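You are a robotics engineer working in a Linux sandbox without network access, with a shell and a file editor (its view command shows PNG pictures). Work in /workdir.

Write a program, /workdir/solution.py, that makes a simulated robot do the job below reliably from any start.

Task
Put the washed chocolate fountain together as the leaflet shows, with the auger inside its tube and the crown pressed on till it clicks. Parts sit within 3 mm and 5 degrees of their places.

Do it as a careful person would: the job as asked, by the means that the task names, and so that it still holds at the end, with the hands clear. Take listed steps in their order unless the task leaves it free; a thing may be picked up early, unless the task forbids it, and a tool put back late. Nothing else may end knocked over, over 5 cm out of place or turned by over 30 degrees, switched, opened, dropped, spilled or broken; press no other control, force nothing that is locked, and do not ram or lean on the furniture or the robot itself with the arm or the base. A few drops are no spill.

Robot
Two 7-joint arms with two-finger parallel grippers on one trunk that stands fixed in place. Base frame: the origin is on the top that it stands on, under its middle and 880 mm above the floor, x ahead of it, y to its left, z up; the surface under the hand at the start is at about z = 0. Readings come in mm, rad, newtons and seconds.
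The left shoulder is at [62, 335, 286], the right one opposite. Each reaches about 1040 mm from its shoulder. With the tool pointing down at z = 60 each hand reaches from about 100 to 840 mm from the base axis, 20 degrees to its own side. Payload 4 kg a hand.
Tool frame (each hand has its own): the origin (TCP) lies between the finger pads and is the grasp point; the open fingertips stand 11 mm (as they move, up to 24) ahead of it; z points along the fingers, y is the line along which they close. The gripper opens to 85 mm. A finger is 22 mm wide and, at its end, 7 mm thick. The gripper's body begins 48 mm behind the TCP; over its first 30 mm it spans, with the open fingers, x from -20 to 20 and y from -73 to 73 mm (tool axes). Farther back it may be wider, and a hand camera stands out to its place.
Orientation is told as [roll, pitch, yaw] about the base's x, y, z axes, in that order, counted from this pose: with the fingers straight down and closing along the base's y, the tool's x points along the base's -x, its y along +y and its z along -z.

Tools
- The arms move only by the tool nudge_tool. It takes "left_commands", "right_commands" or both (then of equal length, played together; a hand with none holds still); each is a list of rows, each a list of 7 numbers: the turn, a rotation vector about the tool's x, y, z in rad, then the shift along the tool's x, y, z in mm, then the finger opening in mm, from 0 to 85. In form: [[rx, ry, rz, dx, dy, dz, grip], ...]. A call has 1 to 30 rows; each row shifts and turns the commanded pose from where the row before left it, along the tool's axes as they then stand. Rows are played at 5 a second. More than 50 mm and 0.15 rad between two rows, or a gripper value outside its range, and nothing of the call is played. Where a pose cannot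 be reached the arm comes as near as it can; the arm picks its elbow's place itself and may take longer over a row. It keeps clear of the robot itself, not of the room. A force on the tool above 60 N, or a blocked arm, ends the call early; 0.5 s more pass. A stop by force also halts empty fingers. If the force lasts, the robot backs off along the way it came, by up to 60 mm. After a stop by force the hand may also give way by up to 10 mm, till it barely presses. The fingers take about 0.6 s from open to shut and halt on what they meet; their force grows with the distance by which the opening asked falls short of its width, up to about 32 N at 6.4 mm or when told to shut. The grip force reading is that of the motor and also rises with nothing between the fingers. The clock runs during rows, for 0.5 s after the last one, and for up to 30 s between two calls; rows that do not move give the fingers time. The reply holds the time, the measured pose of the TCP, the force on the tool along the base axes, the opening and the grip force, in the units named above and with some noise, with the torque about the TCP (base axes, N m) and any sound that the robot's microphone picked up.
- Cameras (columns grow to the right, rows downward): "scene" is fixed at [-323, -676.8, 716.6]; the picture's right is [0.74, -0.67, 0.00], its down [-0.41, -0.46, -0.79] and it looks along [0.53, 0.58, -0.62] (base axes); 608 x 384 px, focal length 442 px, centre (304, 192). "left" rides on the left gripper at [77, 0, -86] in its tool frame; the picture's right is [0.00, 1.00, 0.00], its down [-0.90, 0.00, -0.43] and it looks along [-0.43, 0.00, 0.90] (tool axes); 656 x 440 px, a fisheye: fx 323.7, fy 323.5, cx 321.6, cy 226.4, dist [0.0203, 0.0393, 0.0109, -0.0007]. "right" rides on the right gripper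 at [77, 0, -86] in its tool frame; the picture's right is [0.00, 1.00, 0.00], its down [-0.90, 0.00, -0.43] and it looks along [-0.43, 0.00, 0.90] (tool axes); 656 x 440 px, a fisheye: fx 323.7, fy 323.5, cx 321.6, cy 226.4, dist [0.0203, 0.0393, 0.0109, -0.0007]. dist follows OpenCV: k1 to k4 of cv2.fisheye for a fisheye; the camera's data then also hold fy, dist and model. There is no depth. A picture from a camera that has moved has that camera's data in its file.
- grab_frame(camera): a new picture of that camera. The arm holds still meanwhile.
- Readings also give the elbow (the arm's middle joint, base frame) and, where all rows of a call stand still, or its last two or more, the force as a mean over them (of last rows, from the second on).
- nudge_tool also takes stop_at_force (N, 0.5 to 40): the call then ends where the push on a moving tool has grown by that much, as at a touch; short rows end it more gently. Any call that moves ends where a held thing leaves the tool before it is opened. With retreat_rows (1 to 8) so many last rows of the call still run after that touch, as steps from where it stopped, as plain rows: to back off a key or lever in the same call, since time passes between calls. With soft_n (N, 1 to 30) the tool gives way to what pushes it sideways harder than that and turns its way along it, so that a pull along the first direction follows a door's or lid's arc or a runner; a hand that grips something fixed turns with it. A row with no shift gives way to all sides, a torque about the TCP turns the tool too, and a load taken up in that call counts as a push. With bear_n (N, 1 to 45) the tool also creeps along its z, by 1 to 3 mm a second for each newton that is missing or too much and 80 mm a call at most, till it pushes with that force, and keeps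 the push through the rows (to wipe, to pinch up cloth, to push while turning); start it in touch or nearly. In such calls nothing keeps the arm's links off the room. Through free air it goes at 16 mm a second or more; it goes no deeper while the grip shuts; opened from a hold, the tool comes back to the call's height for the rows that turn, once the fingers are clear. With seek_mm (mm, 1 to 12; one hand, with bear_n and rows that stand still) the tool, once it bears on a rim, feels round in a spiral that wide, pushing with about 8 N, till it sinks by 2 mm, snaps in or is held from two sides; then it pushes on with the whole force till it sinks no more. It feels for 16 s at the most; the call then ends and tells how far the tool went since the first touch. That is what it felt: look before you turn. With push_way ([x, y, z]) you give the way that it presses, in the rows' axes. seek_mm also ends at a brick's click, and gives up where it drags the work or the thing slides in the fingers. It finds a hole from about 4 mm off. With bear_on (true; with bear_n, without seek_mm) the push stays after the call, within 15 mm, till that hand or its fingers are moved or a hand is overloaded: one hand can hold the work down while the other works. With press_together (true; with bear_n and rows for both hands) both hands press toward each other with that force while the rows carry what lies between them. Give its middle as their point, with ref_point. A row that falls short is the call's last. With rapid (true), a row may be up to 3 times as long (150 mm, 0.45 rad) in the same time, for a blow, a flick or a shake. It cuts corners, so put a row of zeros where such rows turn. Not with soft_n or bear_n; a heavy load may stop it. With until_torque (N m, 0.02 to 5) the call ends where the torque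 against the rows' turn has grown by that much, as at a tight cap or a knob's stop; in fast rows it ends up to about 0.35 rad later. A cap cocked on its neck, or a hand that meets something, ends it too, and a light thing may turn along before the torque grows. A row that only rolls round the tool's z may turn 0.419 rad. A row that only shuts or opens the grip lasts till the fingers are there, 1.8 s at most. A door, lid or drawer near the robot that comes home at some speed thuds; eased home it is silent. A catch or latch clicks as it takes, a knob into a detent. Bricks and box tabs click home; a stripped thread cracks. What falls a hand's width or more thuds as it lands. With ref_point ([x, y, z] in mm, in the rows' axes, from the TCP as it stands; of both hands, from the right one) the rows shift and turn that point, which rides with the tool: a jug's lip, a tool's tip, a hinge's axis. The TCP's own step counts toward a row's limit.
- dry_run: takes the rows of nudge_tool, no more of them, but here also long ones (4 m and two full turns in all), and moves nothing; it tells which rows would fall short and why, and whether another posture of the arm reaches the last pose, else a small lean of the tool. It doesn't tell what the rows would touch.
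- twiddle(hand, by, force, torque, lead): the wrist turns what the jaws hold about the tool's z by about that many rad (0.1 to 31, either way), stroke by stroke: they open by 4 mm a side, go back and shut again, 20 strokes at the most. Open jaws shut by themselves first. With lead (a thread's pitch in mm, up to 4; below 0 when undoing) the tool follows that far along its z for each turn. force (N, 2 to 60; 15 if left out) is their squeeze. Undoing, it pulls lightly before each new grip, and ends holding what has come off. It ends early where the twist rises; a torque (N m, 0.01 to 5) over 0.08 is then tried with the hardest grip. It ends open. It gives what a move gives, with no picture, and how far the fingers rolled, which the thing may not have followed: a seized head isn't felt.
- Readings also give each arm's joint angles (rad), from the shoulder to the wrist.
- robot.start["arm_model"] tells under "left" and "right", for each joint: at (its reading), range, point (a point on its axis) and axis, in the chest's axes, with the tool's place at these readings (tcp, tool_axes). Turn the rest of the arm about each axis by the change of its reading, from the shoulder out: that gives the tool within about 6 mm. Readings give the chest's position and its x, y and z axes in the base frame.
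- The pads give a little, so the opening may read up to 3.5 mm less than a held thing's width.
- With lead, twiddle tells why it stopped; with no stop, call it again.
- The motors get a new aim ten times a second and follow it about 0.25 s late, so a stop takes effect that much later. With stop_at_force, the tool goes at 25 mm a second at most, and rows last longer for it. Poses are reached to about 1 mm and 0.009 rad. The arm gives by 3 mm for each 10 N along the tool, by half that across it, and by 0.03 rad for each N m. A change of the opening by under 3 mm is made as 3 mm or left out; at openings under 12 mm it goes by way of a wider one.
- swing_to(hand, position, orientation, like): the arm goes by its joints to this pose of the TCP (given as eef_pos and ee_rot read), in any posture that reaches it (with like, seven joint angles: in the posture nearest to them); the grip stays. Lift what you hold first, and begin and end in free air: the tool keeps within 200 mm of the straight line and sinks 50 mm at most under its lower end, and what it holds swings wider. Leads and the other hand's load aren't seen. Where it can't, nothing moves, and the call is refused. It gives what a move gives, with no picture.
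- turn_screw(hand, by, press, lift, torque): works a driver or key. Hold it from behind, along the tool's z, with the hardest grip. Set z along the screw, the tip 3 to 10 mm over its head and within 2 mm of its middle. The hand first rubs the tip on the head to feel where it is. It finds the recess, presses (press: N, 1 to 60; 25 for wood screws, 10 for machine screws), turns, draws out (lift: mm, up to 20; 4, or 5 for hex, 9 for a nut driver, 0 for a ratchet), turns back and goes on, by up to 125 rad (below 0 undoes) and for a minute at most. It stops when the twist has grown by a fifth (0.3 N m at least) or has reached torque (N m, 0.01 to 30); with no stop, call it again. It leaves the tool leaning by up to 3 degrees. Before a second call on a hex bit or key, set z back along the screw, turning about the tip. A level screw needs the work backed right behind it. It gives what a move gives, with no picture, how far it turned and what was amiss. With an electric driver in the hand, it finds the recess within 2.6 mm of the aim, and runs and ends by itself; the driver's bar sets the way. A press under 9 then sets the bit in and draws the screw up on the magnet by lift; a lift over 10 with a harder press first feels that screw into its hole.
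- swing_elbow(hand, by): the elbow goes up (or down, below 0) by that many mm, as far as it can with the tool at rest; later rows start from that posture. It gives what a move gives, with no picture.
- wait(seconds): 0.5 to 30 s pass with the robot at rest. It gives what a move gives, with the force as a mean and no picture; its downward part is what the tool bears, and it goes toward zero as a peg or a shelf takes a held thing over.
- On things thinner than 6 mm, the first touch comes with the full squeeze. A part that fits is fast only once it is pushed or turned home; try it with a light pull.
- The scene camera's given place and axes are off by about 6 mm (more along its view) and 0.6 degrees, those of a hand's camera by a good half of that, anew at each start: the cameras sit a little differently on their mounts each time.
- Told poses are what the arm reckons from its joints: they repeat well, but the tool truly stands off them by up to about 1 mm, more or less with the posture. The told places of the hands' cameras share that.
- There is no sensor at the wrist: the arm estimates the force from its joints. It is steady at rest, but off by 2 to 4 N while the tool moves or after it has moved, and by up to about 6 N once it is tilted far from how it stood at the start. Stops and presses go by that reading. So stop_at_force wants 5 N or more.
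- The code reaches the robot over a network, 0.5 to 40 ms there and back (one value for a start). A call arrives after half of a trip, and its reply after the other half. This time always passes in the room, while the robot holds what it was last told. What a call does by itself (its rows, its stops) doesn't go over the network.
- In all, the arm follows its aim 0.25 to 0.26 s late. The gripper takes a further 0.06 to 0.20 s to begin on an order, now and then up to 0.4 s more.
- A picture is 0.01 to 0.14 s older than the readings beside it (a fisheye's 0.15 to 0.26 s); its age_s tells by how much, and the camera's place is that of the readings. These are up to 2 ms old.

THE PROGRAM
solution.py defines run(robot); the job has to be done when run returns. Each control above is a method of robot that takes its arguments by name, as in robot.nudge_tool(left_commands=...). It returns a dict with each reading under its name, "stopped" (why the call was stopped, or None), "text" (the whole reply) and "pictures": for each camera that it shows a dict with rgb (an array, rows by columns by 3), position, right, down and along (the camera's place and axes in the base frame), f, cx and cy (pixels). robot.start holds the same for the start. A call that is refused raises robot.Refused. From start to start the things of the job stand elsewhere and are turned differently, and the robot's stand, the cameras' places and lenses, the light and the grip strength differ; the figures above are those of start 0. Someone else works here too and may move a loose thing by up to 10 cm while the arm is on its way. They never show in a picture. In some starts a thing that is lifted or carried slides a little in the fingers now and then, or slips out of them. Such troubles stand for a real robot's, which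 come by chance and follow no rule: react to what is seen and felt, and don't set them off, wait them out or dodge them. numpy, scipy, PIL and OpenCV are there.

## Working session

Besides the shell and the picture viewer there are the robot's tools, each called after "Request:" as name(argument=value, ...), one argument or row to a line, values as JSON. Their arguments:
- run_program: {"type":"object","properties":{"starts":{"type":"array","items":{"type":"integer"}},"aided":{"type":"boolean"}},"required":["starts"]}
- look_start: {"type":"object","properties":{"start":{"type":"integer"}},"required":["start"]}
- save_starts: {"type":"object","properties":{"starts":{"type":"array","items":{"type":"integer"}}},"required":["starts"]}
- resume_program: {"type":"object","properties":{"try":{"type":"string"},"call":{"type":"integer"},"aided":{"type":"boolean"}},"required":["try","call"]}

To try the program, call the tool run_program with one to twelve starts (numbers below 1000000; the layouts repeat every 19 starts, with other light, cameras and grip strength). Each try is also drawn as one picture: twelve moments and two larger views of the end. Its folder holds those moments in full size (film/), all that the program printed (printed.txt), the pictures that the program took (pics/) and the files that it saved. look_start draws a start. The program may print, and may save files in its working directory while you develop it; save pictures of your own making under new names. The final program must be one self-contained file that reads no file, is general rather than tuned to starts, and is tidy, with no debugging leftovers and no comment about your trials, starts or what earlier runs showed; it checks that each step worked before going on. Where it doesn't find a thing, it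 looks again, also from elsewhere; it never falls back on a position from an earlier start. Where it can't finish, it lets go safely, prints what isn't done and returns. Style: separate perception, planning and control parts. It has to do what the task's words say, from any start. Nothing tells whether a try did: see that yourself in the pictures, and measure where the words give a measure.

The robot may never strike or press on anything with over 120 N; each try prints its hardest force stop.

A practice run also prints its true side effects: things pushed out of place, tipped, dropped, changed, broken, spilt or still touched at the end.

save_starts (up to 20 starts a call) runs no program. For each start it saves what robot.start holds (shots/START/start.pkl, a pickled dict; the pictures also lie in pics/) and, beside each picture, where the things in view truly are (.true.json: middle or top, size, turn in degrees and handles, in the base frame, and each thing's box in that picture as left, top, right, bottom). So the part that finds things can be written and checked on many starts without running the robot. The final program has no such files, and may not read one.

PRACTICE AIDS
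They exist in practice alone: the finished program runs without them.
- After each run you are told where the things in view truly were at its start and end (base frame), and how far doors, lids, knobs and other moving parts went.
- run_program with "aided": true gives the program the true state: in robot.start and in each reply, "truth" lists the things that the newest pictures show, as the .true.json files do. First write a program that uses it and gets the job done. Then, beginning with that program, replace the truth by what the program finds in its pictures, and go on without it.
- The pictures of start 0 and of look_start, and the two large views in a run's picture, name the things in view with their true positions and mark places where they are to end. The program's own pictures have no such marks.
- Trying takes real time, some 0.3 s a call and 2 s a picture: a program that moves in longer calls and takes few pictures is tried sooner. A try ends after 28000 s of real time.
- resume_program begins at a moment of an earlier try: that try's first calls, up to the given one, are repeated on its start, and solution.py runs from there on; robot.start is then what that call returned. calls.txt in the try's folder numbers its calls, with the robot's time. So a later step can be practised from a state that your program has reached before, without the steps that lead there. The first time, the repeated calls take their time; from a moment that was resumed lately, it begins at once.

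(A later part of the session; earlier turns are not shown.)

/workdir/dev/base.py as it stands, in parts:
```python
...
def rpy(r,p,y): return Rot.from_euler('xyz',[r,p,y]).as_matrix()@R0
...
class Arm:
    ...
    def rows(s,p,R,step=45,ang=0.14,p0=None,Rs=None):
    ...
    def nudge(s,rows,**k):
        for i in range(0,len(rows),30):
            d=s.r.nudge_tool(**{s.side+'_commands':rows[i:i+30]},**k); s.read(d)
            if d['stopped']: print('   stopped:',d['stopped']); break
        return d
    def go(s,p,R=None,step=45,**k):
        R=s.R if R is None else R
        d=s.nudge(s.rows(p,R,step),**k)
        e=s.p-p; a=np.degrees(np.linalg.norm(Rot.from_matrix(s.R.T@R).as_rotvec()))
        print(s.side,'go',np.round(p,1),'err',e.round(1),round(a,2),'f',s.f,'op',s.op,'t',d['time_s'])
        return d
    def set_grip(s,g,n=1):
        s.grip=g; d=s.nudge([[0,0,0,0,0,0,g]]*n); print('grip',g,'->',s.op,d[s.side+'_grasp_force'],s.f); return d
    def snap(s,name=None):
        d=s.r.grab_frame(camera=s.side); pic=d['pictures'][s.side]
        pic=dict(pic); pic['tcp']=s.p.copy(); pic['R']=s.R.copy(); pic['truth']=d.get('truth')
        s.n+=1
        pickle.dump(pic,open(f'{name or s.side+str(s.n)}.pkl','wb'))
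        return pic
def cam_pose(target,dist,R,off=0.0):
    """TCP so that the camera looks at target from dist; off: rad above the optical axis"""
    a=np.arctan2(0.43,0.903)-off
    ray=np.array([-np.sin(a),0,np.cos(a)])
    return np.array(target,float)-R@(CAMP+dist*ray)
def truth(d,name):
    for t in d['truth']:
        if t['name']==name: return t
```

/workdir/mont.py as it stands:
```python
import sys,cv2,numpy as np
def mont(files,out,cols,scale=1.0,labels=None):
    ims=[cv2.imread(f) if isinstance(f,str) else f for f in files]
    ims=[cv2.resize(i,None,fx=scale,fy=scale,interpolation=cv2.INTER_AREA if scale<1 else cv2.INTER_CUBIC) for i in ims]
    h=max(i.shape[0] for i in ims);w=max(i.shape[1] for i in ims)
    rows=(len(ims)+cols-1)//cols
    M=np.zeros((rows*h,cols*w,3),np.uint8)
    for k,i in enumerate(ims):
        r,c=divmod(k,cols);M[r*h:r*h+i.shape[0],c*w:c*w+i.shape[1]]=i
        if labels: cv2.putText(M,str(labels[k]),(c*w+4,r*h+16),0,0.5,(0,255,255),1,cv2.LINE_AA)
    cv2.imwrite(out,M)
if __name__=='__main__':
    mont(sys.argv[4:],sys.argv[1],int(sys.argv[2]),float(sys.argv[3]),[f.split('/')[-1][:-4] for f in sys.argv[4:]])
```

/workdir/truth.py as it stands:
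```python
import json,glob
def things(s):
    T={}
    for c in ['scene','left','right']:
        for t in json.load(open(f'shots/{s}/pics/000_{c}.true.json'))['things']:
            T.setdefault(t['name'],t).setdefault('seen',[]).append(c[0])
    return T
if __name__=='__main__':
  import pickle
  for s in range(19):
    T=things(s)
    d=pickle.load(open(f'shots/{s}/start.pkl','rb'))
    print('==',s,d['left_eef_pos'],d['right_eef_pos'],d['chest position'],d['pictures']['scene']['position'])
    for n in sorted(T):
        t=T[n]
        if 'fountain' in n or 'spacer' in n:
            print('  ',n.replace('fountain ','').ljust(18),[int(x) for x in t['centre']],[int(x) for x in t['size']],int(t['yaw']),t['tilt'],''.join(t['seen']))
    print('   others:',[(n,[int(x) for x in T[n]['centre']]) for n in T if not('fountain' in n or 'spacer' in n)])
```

View /workdir/v/a.png

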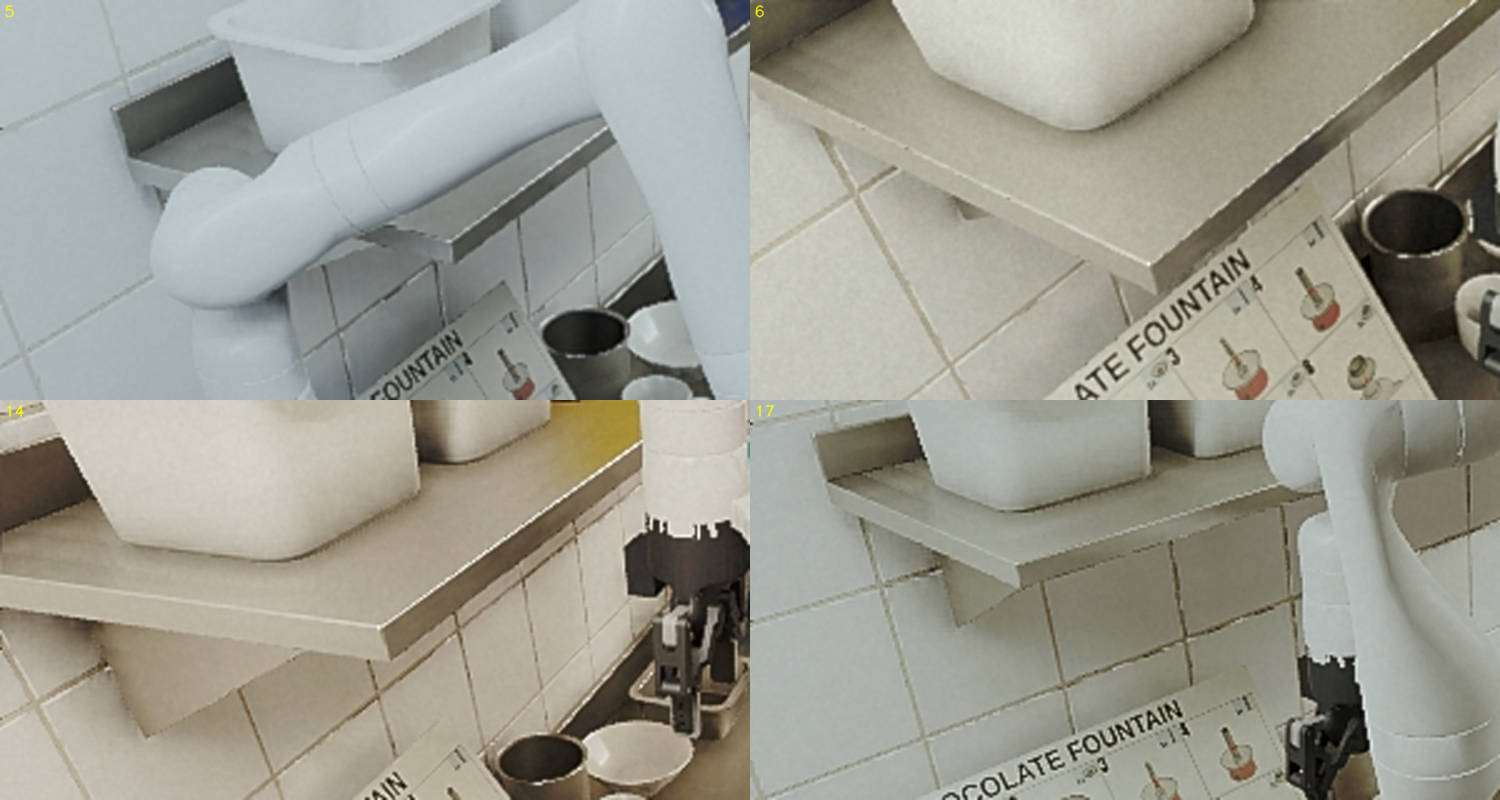

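View /workdir/v/b.png

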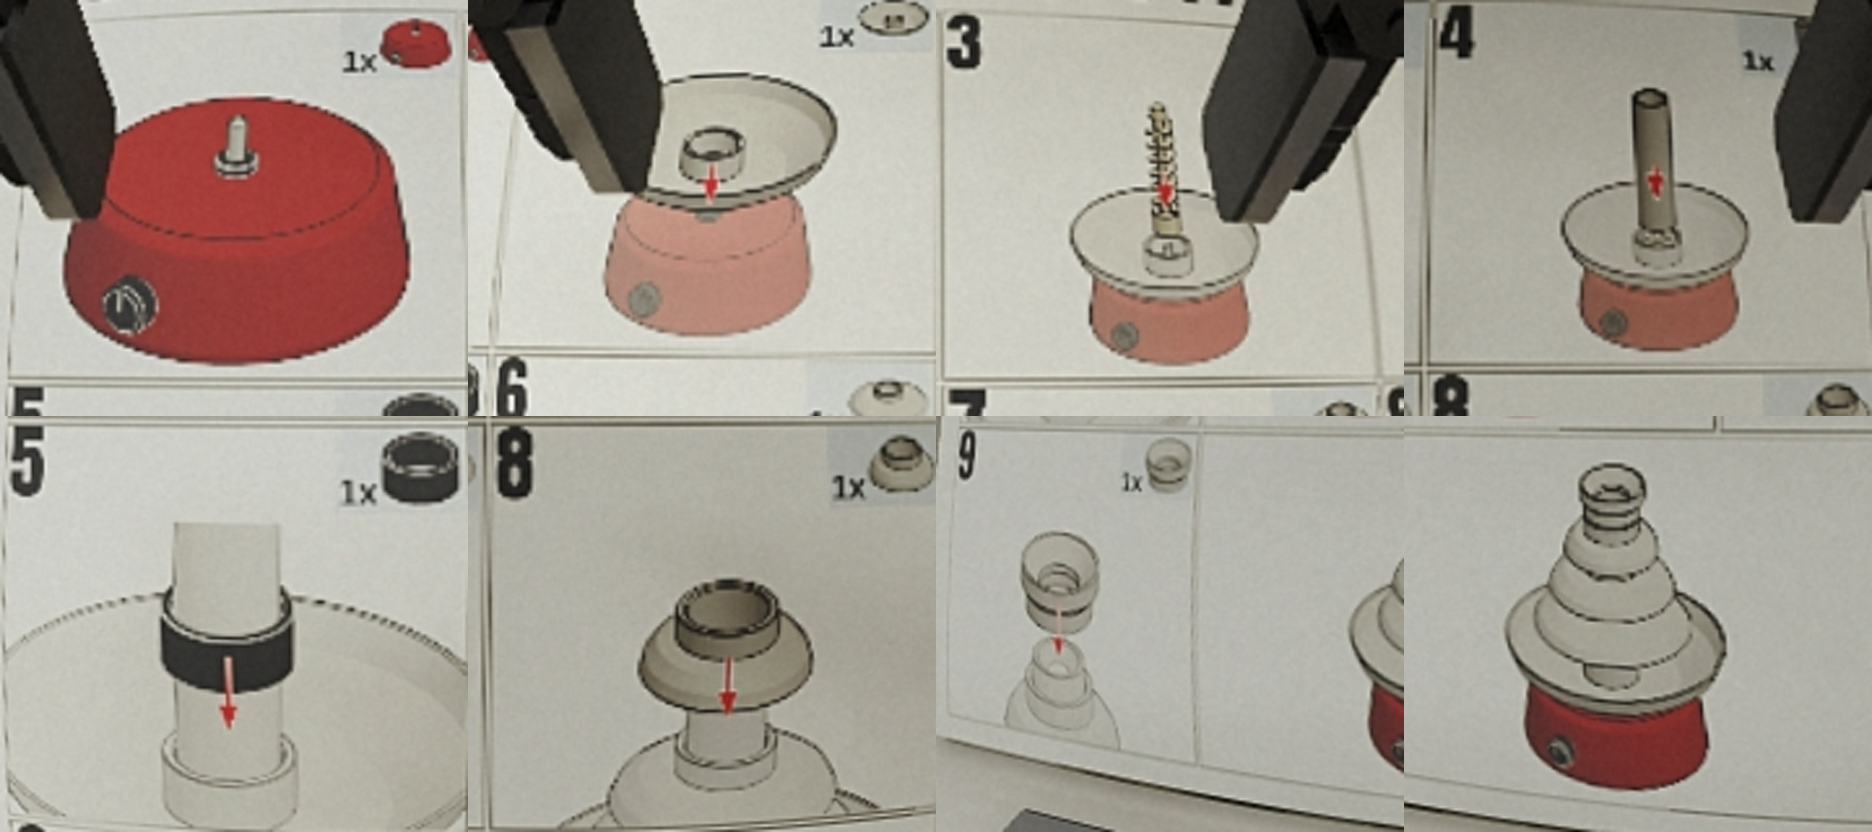

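```bash
cd /workdir; cat > dev/cam.py <<'E'
import numpy as np, cv2, pickle
def project(pic,P):
    P=np.asarray(P,float); d=P-pic['position']
    x=d@pic['right']; y=d@pic['down']; z=d@pic['along']
    if pic.get('model')=='fisheye':
        r=np.hypot(x,y); th=np.arctan2(r,z); k=pic['dist']; t2=th*th
        td=th*(1+t2*(k[0]+t2*(k[1]+t2*(k[2]+t2*k[3])))); s=td/np.maximum(r,1e-9)
        return np.stack([pic['cx']+pic['f']*x*s,pic['cy']+pic['fy']*y*s],-1)
    return np.stack([pic['cx']+pic['f']*x/z,pic['cy']+pic['f']*y/z],-1)
def ray(pic,uv):
    uv=np.asarray(uv,float); x=(uv[...,0]-pic['cx'])/pic['f']; y=(uv[...,1]-pic['cy'])/pic.get('fy',pic['f'])
    if pic.get('model')=='fisheye':
        td=np.hypot(x,y); th=td.copy(); k=pic['dist']
        for _ in range(12):
            t2=th*th; th=td/(1+t2*(k[0]+t2*(k[1]+t2*(k[2]+t2*k[3]))))
        s=np.sin(th)/np.maximum(td,1e-9); v=np.stack([x*s,y*s,np.cos(th)],-1)
    else: v=np.stack([x,y,np.ones_like(x)],-1)
    v=v@np.array([pic['right'],pic['down'],pic['along']]); return v/np.linalg.norm(v,axis=-1,keepdims=True)
def tri(os_,ds):
    A=sum(np.eye(3)-np.outer(d,d) for d in ds); b=sum((np.eye(3)-np.outer(d,d))@o for o,d in zip(os_,ds))
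    p=np.linalg.solve(A,b); return p,[np.linalg.norm(np.cross(p-o,d)) for o,d in zip(os_,ds)]
def start(s): return pickle.load(open(f'/workdir/shots/{s}/start.pkl','rb'))
E
python3 -c "
import sys; sys.path.insert(0,'dev')
from cam import *
off={5:(-50,-50,0),6:(-50,50,0),14:(0,0,0),17:(0,0,0)}
for px in [{5:(452,243),6:(1152-750,266),14:(383,627-400),17:(1018-750,565-400)},{5:(452,263),6:(1157-750,295),14:(388,660-400),17:(1020-750,589-400)}]:
  o=[];d=[]
  for s in px:
    p=start(s)['pictures']['scene']; o.append(p['position']-np.array(off[s])); d.append(ray(p,np.array(px[s])/2.5))
  print(tri(o,d))
for s in range(19):
  p=start(s)['pictures']; print(s,p['left']['f'],p['left']['cx'],p['left']['cy'],p['left']['dist'],p['right']['f'],p['scene']['f'])
"
cat > dev/e2.py <<'E'
def run(robot):
    L=Arm(robot,'left'); Rr=Arm(robot,'right')
    S=robot.start
    def c(n): return np.array(truth(S,n)['centre'])
    for n,dist in [('fountain motor base',190),('fountain crown',160),('small fountain tier',160),('spacer collar',160),('large fountain tier',170),('middle fountain tier',170)]:
        t=c(n)
        k=0
        for (pitch,yaw,off) in [(0,0,0.44),(0,0,0.0),(-0.6,-0.7,0.1)]:
            if t[0]>350 and off>0.4: continue
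            if t[1]>300 and pitch<0: yaw=-1.0
            R=rpy(0,pitch,yaw)
            L.go(cam_pose(t,dist+(30 if off>0.4 else 0),R,off),R)
            L.snap(n.replace(' ','_')+str(k)); k+=1
    L.go([300,350,250],rpy(0,0,0))
    for n,dist in [('fountain bowl',190),('fountain auger',220),('fountain tube',190)]:
        t=c(n); k=0
        for (pitch,yaw,off) in [(0,0,0.44),(0,0,0.0),(-0.6,0.9,0.1)]:
            if 'auger' in n and pitch==0: t=c(n)+[0,0,60]
            else: t=c(n)
            if 'tube' in n and pitch<0: pitch,yaw=-0.3,0.3
            R=rpy(0,pitch,yaw)
            p=cam_pose(t,dist,R,off); p[0]=min(p[0],360)
            Rr.go([Rr.p[0],Rr.p[1],240])
            Rr.go([p[0],p[1],240],R)
            Rr.go(p,R)
            Rr.snap(n.replace(' ','_')+str(k)); k+=1
E
cat dev/base.py dev/e2.py > solution.py
```

```text
(array([403.24086718, 443.7057938 , 542.22921258]), [np.float64(9.64533401138533), np.float64(11.139824264983133), np.float64(7.427138410677906), np.float64(4.491189109556223)])
(array([404.48872153, 445.2466876 , 525.41072793]), [np.float64(11.33812689049984), np.float64(11.214325486618511), np.float64(7.552530491348277), np.float64(3.803834974176271)])
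0 323.7 321.6 226.4 [ 0.0203  0.0393  0.0109 -0.0007] 323.7 442.5
1 323.7 321.6 226.4 [ 0.0203  0.0393  0.0109 -0.0007] 323.7 527.5
2 323.7 321.6 226.4 [ 0.0203  0.0393  0.0109 -0.0007] 323.7 510.8
3 323.7 321.6 226.4 [ 0.0203  0.0393  0.0109 -0.0007] 323.7 527.5
4 323.7 321.6 226.4 [ 0.0203  0.0393  0.0109 -0.0007] 323.7 465.2
5 323.7 321.6 226.4 [ 0.0203  0.0393  0.0109 -0.0007] 323.7 527.5
6 323.7 321.6 226.4 [ 0.0203  0.0393  0.0109 -0.0007] 323.7 454.7
7 323.7 321.6 226.4 [ 0.0203  0.0393  0.0109 -0.0007] 323.7 487.2
8 323.7 321.6 226.4 [ 0.0203  0.0393  0.0109 -0.0007] 323.7 505.9
9 323.7 321.6 226.4 [ 0.0203  0.0393  0.0109 -0.0007] 323.7 434.5
10 323.7 321.6 226.4 [ 0.0203  0.0393  0.0109 -0.0007] 323.7 439.4
11 323.7 321.6 226.4 [ 0.0203  0.0393  0.0109 -0.0007] 323.7 401.4
12 323.7 321.6 226.4 [ 0.0203  0.0393  0.0109 -0.0007] 323.7 527.5
13 323.7 321.6 226.4 [ 0.0203  0.0393  0.0109 -0.0007] 323.7 527.5
14 323.7 321.6 226.4 [ 0.0203  0.0393  0.0109 -0.0007] 323.7 374.1
15 323.7 321.6 226.4 [ 0.0203  0.0393  0.0109 -0.0007] 323.7 386.4
16 323.7 321.6 226.4 [ 0.0203  0.0393  0.0109 -0.0007] 323.7 527.5
17 323.7 321.6 226.4 [ 0.0203  0.0393  0.0109 -0.0007] 323.7 527.5
18 323.7 321.6 226.4 [ 0.0203  0.0393  0.0109 -0.0007] 323.7 443.5
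```

Request:
run_program(
  starts=[0],
  aided=true,
)

```text
start 0: the program ran to its end; ended at 69 s after 69 calls; force stops 0; side effects: none; picture: runs/003_start0/film.png
truly, at the start (base frame, mm): fountain motor base middle [290.0, 26.0, 40.0], turned -8.0 degrees; fountain bowl middle [300.0, -199.0, 16.0], turned -119.0 degrees; fountain auger middle [324.0, -397.0, 76.0], turned -84.0 degrees; fountain tube middle [202.0, -474.0, 16.0], turned -66.0 degrees; spacer collar middle [264.0, 431.0, 18.0], turned -95.0 degrees; large fountain tier middle [397.0, 379.0, 23.0], turned -90.0 degrees; middle fountain tier middle [397.0, 191.0, 23.0], turned 177.0 degrees; small fountain tier middle [249.0, 311.0, 23.0], turned 143.0 degrees; fountain crown middle [289.0, 200.0, 20.0], turned -90.0 degrees; fountain peg board middle [368.0, -392.0, 14.0], turned -84.0 degrees; beaker middle [450.0, -560.0, 55.0], turned -90.0 degrees; small shallow steel pan middle [560.0, -400.0, 33.0], turned -90.0 degrees; fountain tier board middle [355.0, 305.0, 4.0], turned -90.0 degrees; spray bottle middle [620.0, -560.0, 135.0], turned 110.0 degrees; highball glass middle [480.0, -690.0, 73.0], turned -90.0 degrees; chocolate fountain leaflet middle [580.0, 300.0, 133.0], turned -90.0 degrees
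truly, at the end (base frame, mm): fountain motor base middle [290.0, 26.0, 40.0], turned -8.0 degrees; fountain bowl middle [300.0, -199.0, 16.0], turned -119.0 degrees; fountain auger middle [324.0, -397.0, 76.0], turned -84.0 degrees; fountain tube middle [202.0, -474.0, 16.0], turned -66.0 degrees; spacer collar middle [264.0, 431.0, 18.0], turned -95.0 degrees; large fountain tier middle [397.0, 379.0, 23.0], turned -90.0 degrees; middle fountain tier middle [397.0, 191.0, 23.0], turned 177.0 degrees; small fountain tier middle [249.0, 311.0, 23.0], turned 143.0 degrees; fountain crown middle [289.0, 200.0, 20.0], turned -90.0 degrees; fountain peg board middle [368.0, -392.0, 14.0], turned -84.0 degrees; fountain tier board middle [355.0, 305.0, 4.0], turned -90.0 degrees; hardness meter middle [247.0, -673.0, 9.0], turned -93.0 degrees; beaker middle [450.0, -560.0, 55.0], turned -90.0 degrees; hardness meter power button middle [243.0, -754.0, 22.0], slid to -0.0 (shut 0.0, open 4.0); probe thermometer middle [327.0, -673.0, 9.0], turned -86.0 degrees; chocolate fountain leaflet middle [580.0, 300.0, 133.0], turned -90.0 degrees
truly, parts that move: fork drawer slides from 0 (shut) to 368 (open) mm: 0 at the start, 0 to 0 on the way, 0 at the end; spoon drawer slides from 0 (shut) to 368 (open) mm: 0 at the start, 0 to 0 on the way, 0 at the end; spray bottle trigger turns from 0 (shut) to 20 (open) degrees: -0 at the start, -0 to -0 on the way, -0 at the end; hardness meter power button slides from 0 (shut) to 4 (open) mm: -0 at the start, -0 to -0 on the way, -0 at the end; probe thermometer power button slides from 0 (shut) to 4 (open) mm: -0 at the start, -0 to -0 on the way, -0 at the end
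.1 t 35.4
right go [ 360. -199.  120.] err [-1.  -0.8  0.6] 0.31 f [-0.1  0.4  0.7] op 85.1 t 36.5
   stopped: stopped in row 3 (right hand): the arm was blocked; the commanded pose is now the measured one
right go [ 359.  -199.8  240. ] err [-0.5  0.6 -2. ] 0.9 f [ 0.6  0.6 -0.5] op 85.1 t 37.9
right go [ 295.3 -199.   240. ] err [ 0.1  0.4 -0.3] 0.31 f [ 1.4 -0.8 -0.6] op 85.1 t 38.8
right go [ 295.3 -199.   101.5] err [-0.6 -1.  -0.5] 0.54 f [ 0.6 -0.1  1. ] op 85.1 t 40.1
right go [ 294.7 -200.   240. ] err [-0.7  0.3  0.6] 0.29 f [-0.7 -0.2 -0.9] op 85.1 t 41.5
right go [ 274.  -231.8  240. ] err [2.3 2.3 1.5] 4.11 f [ 0.6 -1.   0. ] op 85.1 t 43.7
right go [ 274.  -231.8   99.9] err [  3.    1.7 140.3] 4.25 f [ 0.2 -1.   0.6] op 85.1 t 44.4
right go [ 277.  -230.1  240. ] err [0.1 0.  0.3] 0.0 f [ 0.1 -1.   0.6] op 85.1 t 45.1
right go [ 360. -397.  240.] err [-0.1 -1.5  0.9] 0.33 f [ 1.1  0.4 -0.4] op 85.1 t 47.5
   stopped: stopped in row 1 (right hand): the arm was blocked; the commanded pose is now the measured one
right go [ 360. -397.  270.] err [ -3.9   1.  -26.2] 0.66 f [ 0.4 -0.9  0.1] op 85.1 t 48.3
right go [ 356.1 -396.   240. ] err [-0.3 -0.3 -0.1] 0.0 f [-0.1 -0.4  0.5] op 85.1 t 49.0
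right go [ 306.4 -397.   240. ] err [-0.4  0.2  0.3] 0.21 f [ 1.6 -0.4  0. ] op 85.1 t 49.9
right go [ 306.4 -397.   248.6] err [ 0.7  0.2 -0.2] 0.38 f [ 0.6 -0.6 -2.2] op 85.1 t 50.6
right go [ 307.1 -396.8  240. ] err [-0.7  0.4  0. ] 0.69 f [-0.4 -1.2 -0.6] op 85.1 t 51.5
right go [ 282.9 -448.8  240. ] err [ 0.4 -0.5  0.7] 0.44 f [0.  0.9 0.7] op 85.1 t 54.0
right go [ 282.9 -448.8  177.5] err [-0.7  0.8 -0.4] 0.49 f [ 0.6 -0.1  1.7] op 85.1 t 55.1
right go [ 282.2 -448.   240. ] err [ 0.4 -0.6  0.1] 0.42 f [ 0.3 -1.4 -0.3] op 85.1 t 56.1
right go [ 278.2 -474.   240. ] err [ 0.2 -0.5  0.2] 0.24 f [ 0.7  0.9 -0.8] op 85.1 t 58.2
right go [ 278.2 -474.   120. ] err [ 0.1  0.5 -0.8] 0.24 f [-0.2 -0.7  0.7] op 85.1 t 59.6
right go [ 278.3 -473.5  240. ] err [-0.4  0.   0.4] 0.26 f [-0.3 -1.1 -1.2] op 85.1 t 61.0
right go [ 197.3 -474.   240. ] err [-0.3  0.2 -0.1] 0.44 f [ 1.5 -0.5  0.1] op 85.1 t 62.0
right go [ 197.3 -474.   101.5] err [ 0.2 -1.7 12.9] 0.29 f [0.5 0.1 0. ] op 85.1 t 65.3
right go [ 197.5 -475.7  240. ] err [0.9 0.1 0.5] 0.26 f [-0.2 -0.7  0.3] op 85.1 t 66.6
right go [ 187.5 -478.5  240. ] err [-0.  -0.2 -0.5] 0.13 f [1.8 0.  0.8] op 85.1 t 68.1
right go [ 187.5 -478.5  108.5] err [ 0.5 -0.9 45.2] 0.38 f [ 0.  -0.3 -0.3] op 85.1 t 69.3
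```

```bash
cd /workdir; head -22 runs/003_start0/printed.txt; cat > dev/crop.py <<'E'
import sys; sys.path.insert(0,'/workdir/dev'); sys.path.insert(0,'/workdir')
from cam import *
from mont import mont
def view(pic,target,half_mm,size=400,up=(0,0,1)):
    """pinhole view centred on target"""
    a=np.array(target,float)-pic['position']; D=np.linalg.norm(a); a/=D
    r=np.cross(a,up)
    if np.linalg.norm(r)<0.15: r=np.cross(a,(1,0,0))
    r/=np.linalg.norm(r); d=np.cross(a,r)
    g=np.linspace(-half_mm,half_mm,size)
    P=np.array(target)+g[None,:,None]*r+g[:,None,None]*d
    uv=project(pic,P).astype(np.float32)
    return cv2.remap(np.ascontiguousarray(pic['rgb'][...,::-1]),uv[...,0],uv[...,1],cv2.INTER_CUBIC),r,d
def load(f): return pickle.load(open(f,'rb'))
E
python3 -c "
import sys; sys.path.insert(0,'dev')
from crop import *
import truth,glob
T=truth.things(0)
ims=[];lab=[]
for n,h in [('fountain motor base',85),('fountain crown',40),('small fountain tier',50),('spacer collar',35),('large fountain tier',70),('middle fountain tier',60),('fountain bowl',95),('fountain auger',80),('fountain tube',85)]:
  for f in sorted(glob.glob('runs/003_start0/'+n.replace(' ','_')+'?.pkl')):
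    ims.append(view(load(f),T[n]['centre'],h,380)[0]); lab.append(f.split('/')[-1])
mont(ims,'v/a.png',5,1,lab)
"
```

```text
   stopped: stopped in row 5 (left hand): the arm was blocked; the commanded pose is now the measured one
left go [366.  26. 174.] err [-17.4  56.8  39.4] 0.64 f [ 0.2  0.5 -0.1] op 85.1 t 1.5
left go [285.3  26.  125.5] err [1.2 0.1 0.1] 0.24 f [-0.3 -0.4  0.2] op 85.1 t 2.8
left go [258.   52.9 123.9] err [ 6.4 -6.8  0.9] 11.56 f [-0.1  1.2 -2.7] op 85.1 t 5.7
left go [365.2 200.  124. ] err [0.5 0.5 0.9] 0.26 f [ 1.3  0.4 -1.2] op 85.1 t 7.8
left go [297.2 200.   78.5] err [-0.8 -0.4 -0.4] 0.28 f [ 0.8 -0.7 -0.2] op 85.1 t 8.8
left go [275.6 211.3  86.3] err [16.4 -9.  -5.6] 39.38 f [ 1.  -0.1 -0.8] op 85.1 t 10.5
left go [325.2 311.  127. ] err [ 0.3 -0.4  0.3] 0.21 f [ 0.8 -1.9 -0.7] op 85.1 t 11.8
left go [257.2 311.   81.5] err [11.7 -0.1  7. ] 0.16 f [ 0.6 -0.9 -1.3] op 85.1 t 13.4
left go [239.5 325.7  89.3] err [ 29.4 -14.8  -0.7] 65.99 f [ 0.9 -0.7 -1.9] op 85.1 t 14.2
left go [340.2 431.  122. ] err [-0.2  0.2  0.9] 0.37 f [ 0.8  0.1 -1.8] op 85.1 t 15.5
left go [272.2 431.   76.5] err [ 0.3 -0.6 -0.8] 0.38 f [ 0.6 -1.1 -0.7] op 85.1 t 16.4
left go [254.5 445.7  84.3] err [ 2.7 -3.1 -0.3] 9.32 f [-0.4  0.2 -2.3] op 85.1 t 20.1
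left go [400.9 379.   90.5] err [-0.3 -0.6  0.1] 0.4 f [ 0.5 -0.8 -1.1] op 85.1 t 22.2
left go [383.2 400.6  95.2] err [ 1.3 -2.5 -0.1] 5.17 f [ 0.   1.2 -2.1] op 85.1 t 25.0
left go [400.9 191.   90.5] err [-0.8  0.3 -1.1] 0.33 f [ 0.8  0.3 -1.2] op 85.1 t 27.4
left go [377.4 207.5  95.2] err [ 5.9 -3.8 -1.2] 13.24 f [ 0.1  0.7 -2.7] op 85.1 t 29.1
left go [300 350 250] err [ 0.6 -1.2  0.4] 0.51 f [ 0.4 -0.5 -1. ] op 85.1 t 30.8
right go [ 354.5 -443.4  240. ] err [ 0.2 -0.4 -0.3] 0.0 f [ 0.5 -0.8  1. ] op 85.1 t 31.6
right go [ 360. -199.  240.] err [-0.3  1.   0.2] 0.43 f [0.7 0.1 0.4] op 85.1 t 35.4
right go [ 360. -199.  120.] err [-1.  -0.8  0.6] 0.31 f [-0.1  0.4  0.7] op 85.1 t 36.5
   stopped: stopped in row 3 (right hand): the arm was blocked; the commanded pose is now the measured one
```

View /workdir/v/a.png

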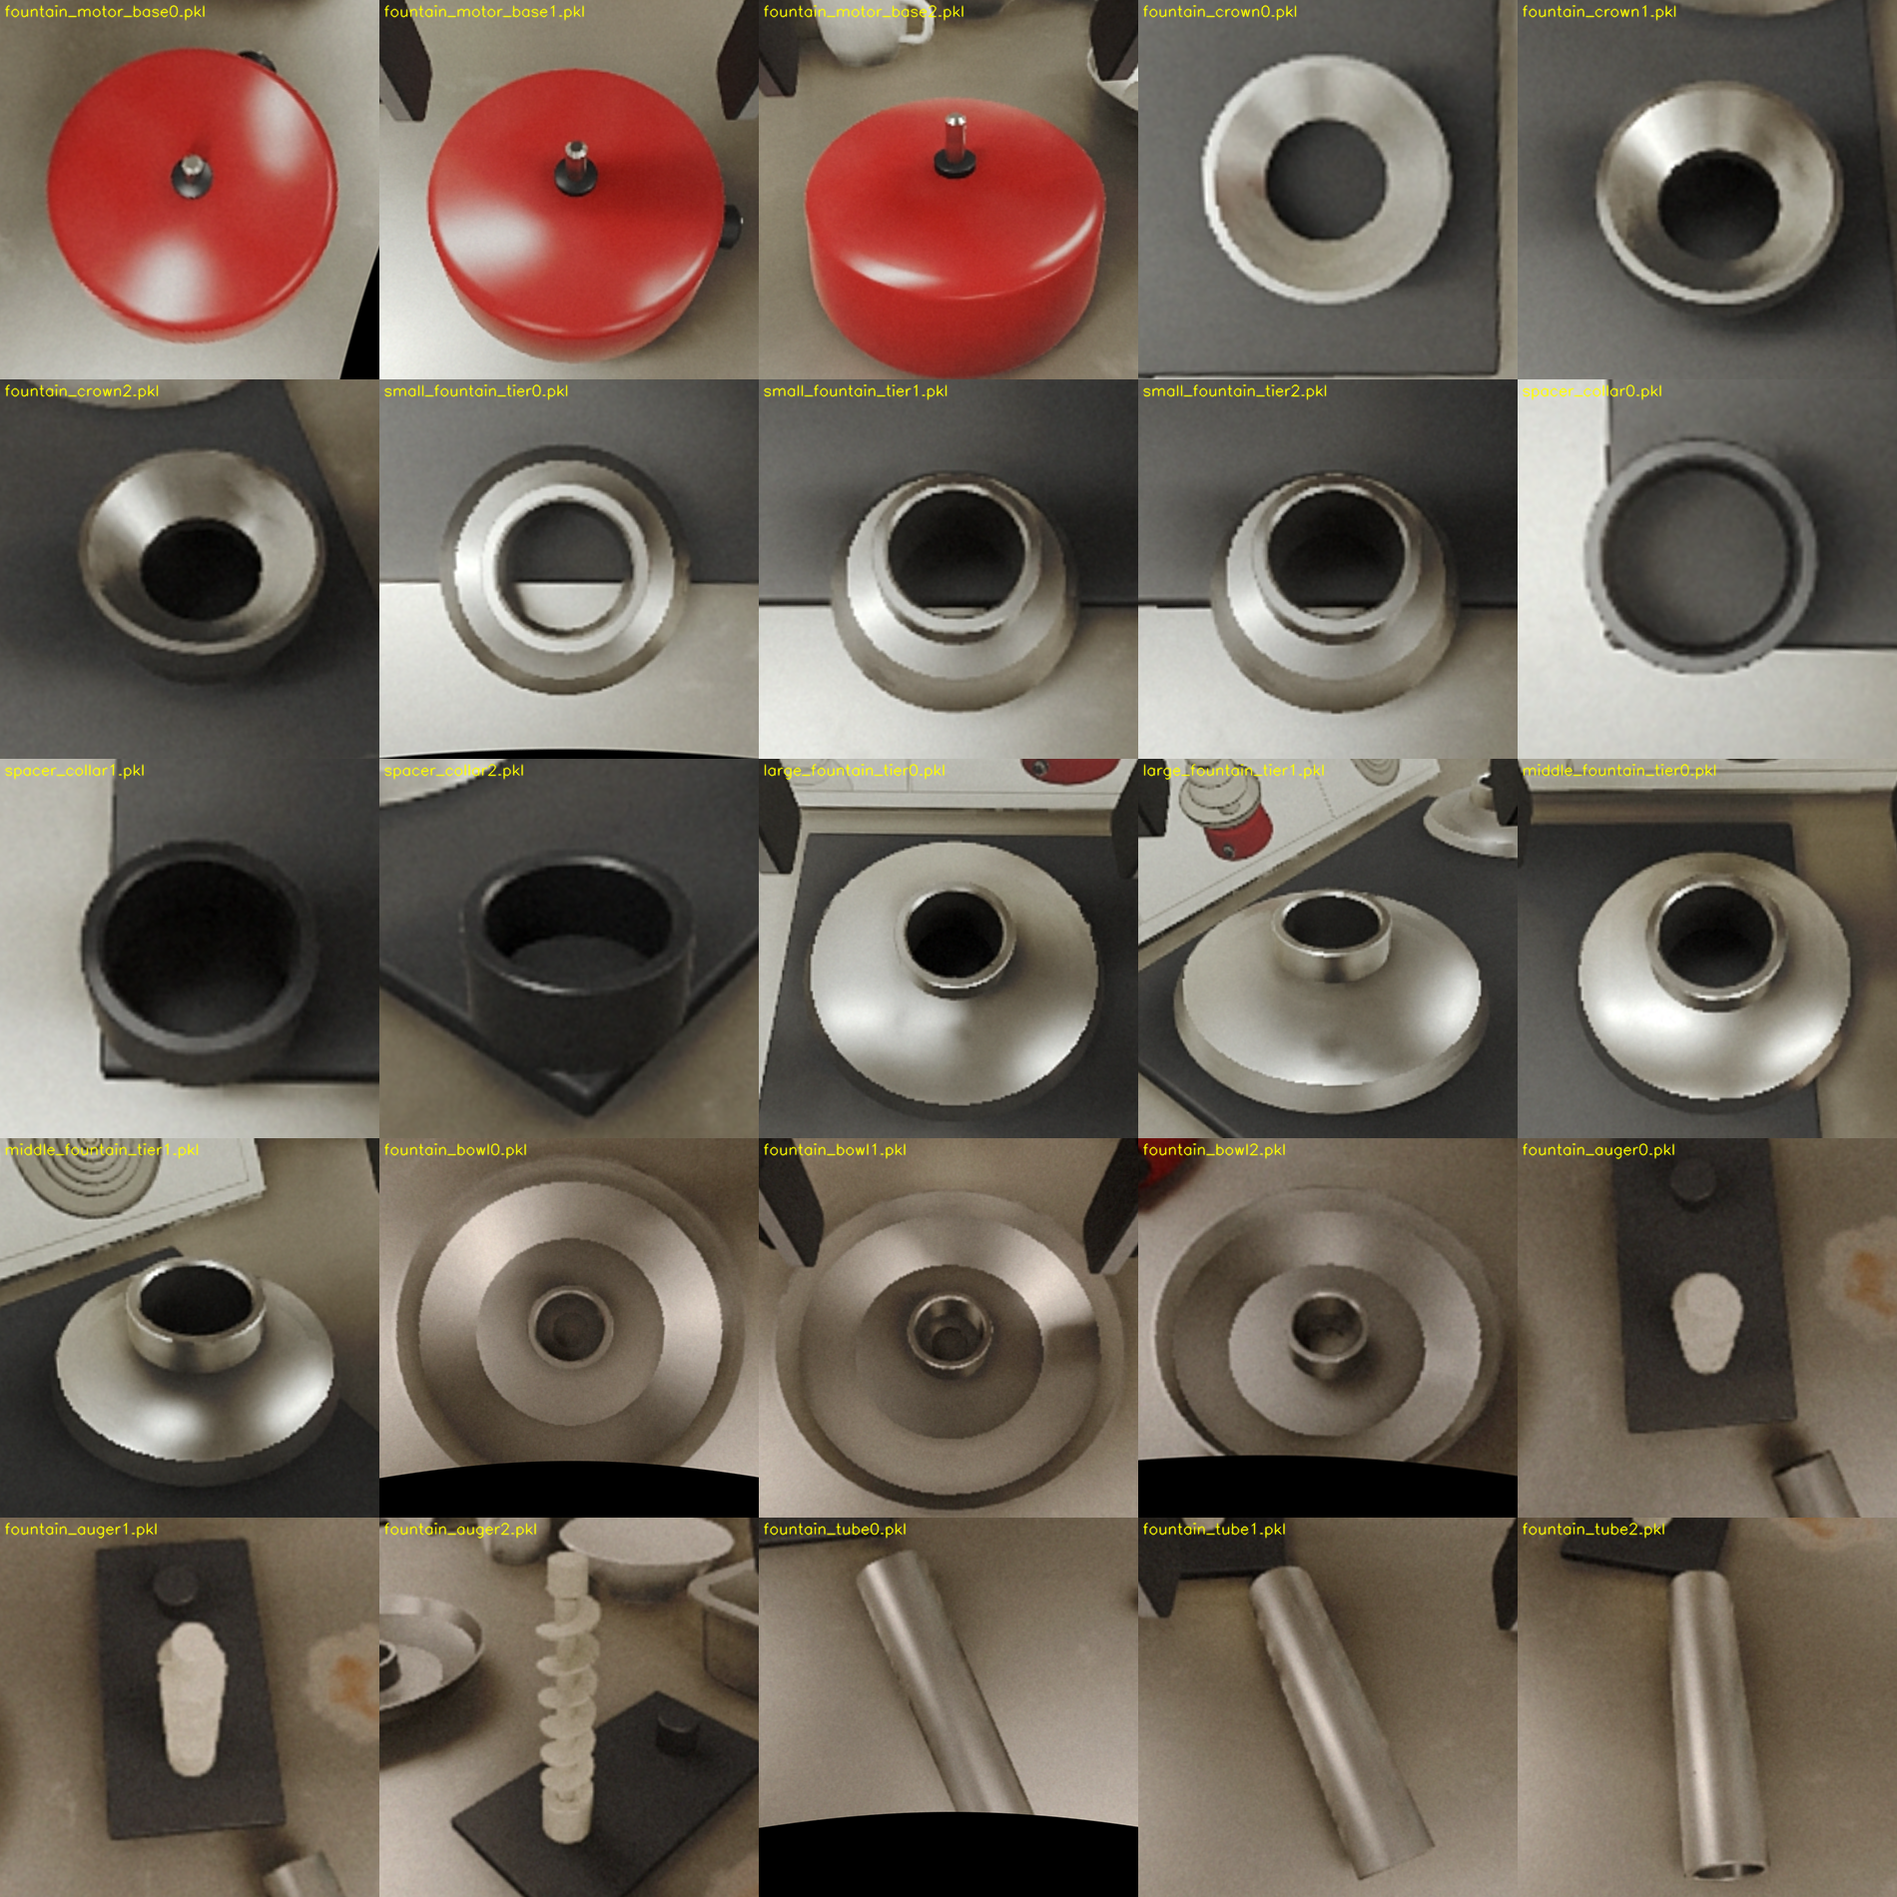

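```bash
cd /workdir; cat >> dev/base.py <<'E'
def tool(az,tilt):
    """fingers point toward azimuth az, leaning by tilt from straight down; camera on the az side (on top)"""
    a=np.array([np.cos(az),np.sin(az),0]); z=np.array([0,0,-1.])*np.cos(tilt)+a*np.sin(tilt)
    x=a*np.cos(tilt)+np.array([0,0,1.])*np.sin(tilt)
    return np.column_stack([x,np.cross(z,x),z])
def short(d):
    return [l for l in d['text'].split('\n') if not any(l.startswith(k) for k in ('left_','right_','chest','time_s'))]
E
cat > dev/e3.py <<'E'
def run(robot):
    L=Arm(robot,'left'); Rr=Arm(robot,'right'); D=np.radians
    def J(a): print('   J',a.last[a.side+'_joint angles'],a.last[a.side+'_elbow'],short(a.last))
    Rr.go([290,-443,244]); J(Rr)
    for i in range(3):
        Rr.nudge([[0,0,0,0,0,0,85]]); print(Rr.p)
    for i in range(4):
        Rr.nudge([[0,0,0,0.3,0,0,85]]); print(Rr.p)
    d=robot.dry_run(right_commands=Rr.rows([290,-200,300],tool(D(90),0),1000,10)); print(d)
    d=robot.dry_run(right_commands=Rr.rows([290,-200,300],tool(D(-90),0),1000,10)); print(d['text'])
    d=robot.dry_run(right_commands=Rr.rows([150,-350,30],tool(D(180),0),100,10)); print(d['text'])
    t=time.time()
    Rr.go([290,-200,300],tool(D(90),0)); J(Rr)
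    Rr.go([290,-60,300],tool(D(90),D(45))); J(Rr)
    L.go([290,260,290],tool(D(-90),0)); J(L)
    L.go([290,160,290],tool(D(-90),D(45))); J(L)
    print('wall',time.time()-t); t=time.time()
    L.snap('g0'); Rr.snap('g1')
    print('wall',time.time()-t); t=time.time()
    Rr.go([280,-100,200],tool(D(10),0)); J(Rr)
    L.go([290,120,260],tool(D(-90),D(80))); J(L)
    L.snap('g2')
    Rr.set_grip(42); L.snap('g3'); Rr.snap('g3r')
    Rr.go([280,-100,200],tool(D(90),0)); J(Rr)
    L.snap('g4')
    Rr.set_grip(0); L.snap('g5'); Rr.snap('g5r')
    Rr.set_grip(85); L.snap('g6')
    Rr.go([280,-100,200],tool(D(180),0)); J(Rr)
    Rr.set_grip(42); L.snap('g7')
    L.go([280,300,200],tool(D(-90),D(45))); J(L)
    L.go([264,431,60],tool(D(-90),D(45))); J(L)
    L.go([397,379,60],tool(D(-60),D(45))); J(L)
    L.go([397,191,60],tool(D(-60),D(45))); J(L)
    L.go([290,26,260],tool(D(-80),D(45))); J(L) if 0 else None
E
sed -i 's/^    L.go(\[290,26,260\].*$//' dev/e3.py
cat dev/base.py dev/e3.py > solution.py
```

```text
(no output)
```

Request:
run_program(
  starts=[0],
)

```text
start 0: the program ran to its end; ended at 33 s after 37 calls; force stops 0; side effects: none; picture: runs/004_start0/film.png
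truly, at the start (base frame, mm): fountain motor base middle [290.0, 26.0, 40.0], turned -8.0 degrees; fountain bowl middle [300.0, -199.0, 16.0], turned -119.0 degrees; fountain auger middle [324.0, -397.0, 76.0], turned -84.0 degrees; fountain tube middle [202.0, -474.0, 16.0], turned -66.0 degrees; spacer collar middle [264.0, 431.0, 18.0], turned -95.0 degrees; large fountain tier middle [397.0, 379.0, 23.0], turned -90.0 degrees; middle fountain tier middle [397.0, 191.0, 23.0], turned 177.0 degrees; small fountain tier middle [249.0, 311.0, 23.0], turned 143.0 degrees; fountain crown middle [289.0, 200.0, 20.0], turned -90.0 degrees; fountain peg board middle [368.0, -392.0, 14.0], turned -84.0 degrees; beaker middle [450.0, -560.0, 55.0], turned -90.0 degrees; small shallow steel pan middle [560.0, -400.0, 33.0], turned -90.0 degrees; fountain tier board middle [355.0, 305.0, 4.0], turned -90.0 degrees; spray bottle middle [620.0, -560.0, 135.0], turned 110.0 degrees; highball glass middle [480.0, -690.0, 73.0], turned -90.0 degrees; chocolate fountain leaflet middle [580.0, 300.0, 133.0], turned -90.0 degrees
truly, at the end (base frame, mm): fountain motor base middle [290.0, 26.0, 40.0], turned -8.0 degrees; fountain bowl middle [300.0, -199.0, 16.0], turned -119.0 degrees; fountain auger middle [324.0, -397.0, 76.0], turned -84.0 degrees; fountain tube middle [202.0, -474.0, 16.0], turned -66.0 degrees; spacer collar middle [264.0, 431.0, 18.0], turned -95.0 degrees; large fountain tier middle [397.0, 379.0, 23.0], turned -90.0 degrees; middle fountain tier middle [397.0, 191.0, 23.0], turned 177.0 degrees; small fountain tier middle [249.0, 311.0, 23.0], turned 143.0 degrees; fountain crown middle [289.0, 200.0, 20.0], turned -90.0 degrees; fountain tier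 board middle [355.0, 305.0, 4.0], turned -90.0 degrees; chocolate fountain leaflet middle [580.0, 300.0, 133.0], turned -90.0 degrees; coffee cup middle [518.0, -47.0, 33.0], turned -148.0 degrees; cutlery pot middle [625.0, -40.0, 65.0], turned -90.0 degrees; soup bowl middle [575.0, -195.0, 28.0], turned 64.0 degrees; fountain peg board middle [368.0, -392.0, 14.0], turned -84.0 degrees; fork drawer middle [96.0, 243.0, -143.0], slid to 0.0 (shut 0.0, open 368.0)
truly, parts that move: spoon drawer slides from 0 (shut) to 368 (open) mm: 0 at the start, 0 to 0 on the way, 0 at the end; fork drawer slides from 0 (shut) to 368 (open) mm: 0 at the start, 0 to 0 on the way, 0 at the end
 t 14.4
   J [0.164, -0.035, 0.36, 2.278, -0.803, 1.223, 2.185] [49.0, 337.8, 706.1] ["left joints allow a turn about the tool's z of: [0.873, -5.236]"]
wall 10.968235731124878
wall 4.793681859970093
right go [ 280 -100  200] err [   7.9 -150.3   87.2] 97.86 f [ 0.8 -0.4  0.7] op 85.1 t 15.2
   J [-2.007, -1.145, -0.665, 2.03, -0.688, 2.049, -3.065] [217.0, 21.1, 456.1] ['right hand out of reach, approached as far as the arm can: row 1 (row 1: joint 6, 7 at its end (1 is at the shoulder); short by 13.0 mm and 0.122 rad)', "right joints allow a turn about the tool's z of: [0.0, -6.283]"]
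left go [290 120 260] err [-0.5 -1.   0.4] 0.3 f [-3.6  2.9 -4.6] op 85.1 t 17.2
   J [-0.651, 0.663, -0.346, 2.501, -1.171, 1.208, 3.054] [261.2, 490.0, 618.7] ["left joints allow a turn about the tool's z of: [0.0, -6.283]"]
grip 42 -> 41.9 0.1 [ 0.7 -0.5  0.7]
right go [ 280 -100  200] err [   7.2 -149.5   86.3] 17.98 f [ 1.1 -0.6  1. ] op 41.9 t 19.1
   J [-2.005, -1.147, -0.665, 2.035, -0.688, 2.047, -3.065] [216.2, 22.2, 455.1] ['right hand out of reach, approached as far as the arm can: row 1 (row 1: joint 6, 7 at its end (1 is at the shoulder); short by 43.0 mm and 0.07 rad)', "right joints allow a turn about the tool's z of: [0.0, -6.283]"]
grip 0 -> 0.0 24.2 [ 1.1 -0.4  0.8]
grip 85 -> 85.1 0.1 [ 1.1 -0.4  0.8]
right go [ 280 -100  200] err [0.3 0.1 0.1] 0.21 f [-0.2 -0.5 -0.5] op 85.1 t 24.1
   J [-1.489, -1.185, -1.054, 2.035, -0.977, 1.815, -2.576] [19.0, 60.1, 439.0] ["right joints allow a turn about the tool's z of: [0.524, -6.283]"]
grip 42 -> 41.6 0.1 [-0.4 -0.6 -0.4]
left go [280 300 200] err [0.2 1.3 0.2] 0.66 f [-1.2  0.5 -3. ] op 85.1 t 27.3
   J [-0.808, 0.311, -0.103, 2.288, -0.597, 1.182, 2.676] [145.0, 425.9, 687.0] ["left joints allow a turn about the tool's z of: [3.142, -6.283]"]
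left go [264 431  60] err [ 0.6  0.8 -0.5] 0.44 f [-1.3  1.6 -3. ] op 85.1 t 29.0
   J [-1.185, 0.813, -0.26, 2.082, -0.291, 0.946, 2.773] [169.1, 615.0, 576.0] ["left joints allow a turn about the tool's z of: [2.094, -6.283]"]
left go [397 379  60] err [ 0.9 -0.7  0.6] 0.39 f [-1.6  0.6 -4.1] op 85.1 t 30.3
   J [-1.162, 0.838, -0.496, 2.239, -0.866, 0.52, 2.665] [176.9, 616.9, 570.0] ["left joints allow a turn about the tool's z of: [2.443, -6.109]"]
left go [397 191  60] err [2.  0.3 0.8] 0.3 f [-1.4  1.4 -3.3] op 85.1 t 32.8
   J [-1.026, 1.602, -1.487, 2.531, -1.056, -0.859, 2.52] [269.1, 695.9, 279.1] ["left joints allow a turn about the tool's z of: [0.0, 0.0]"]
```

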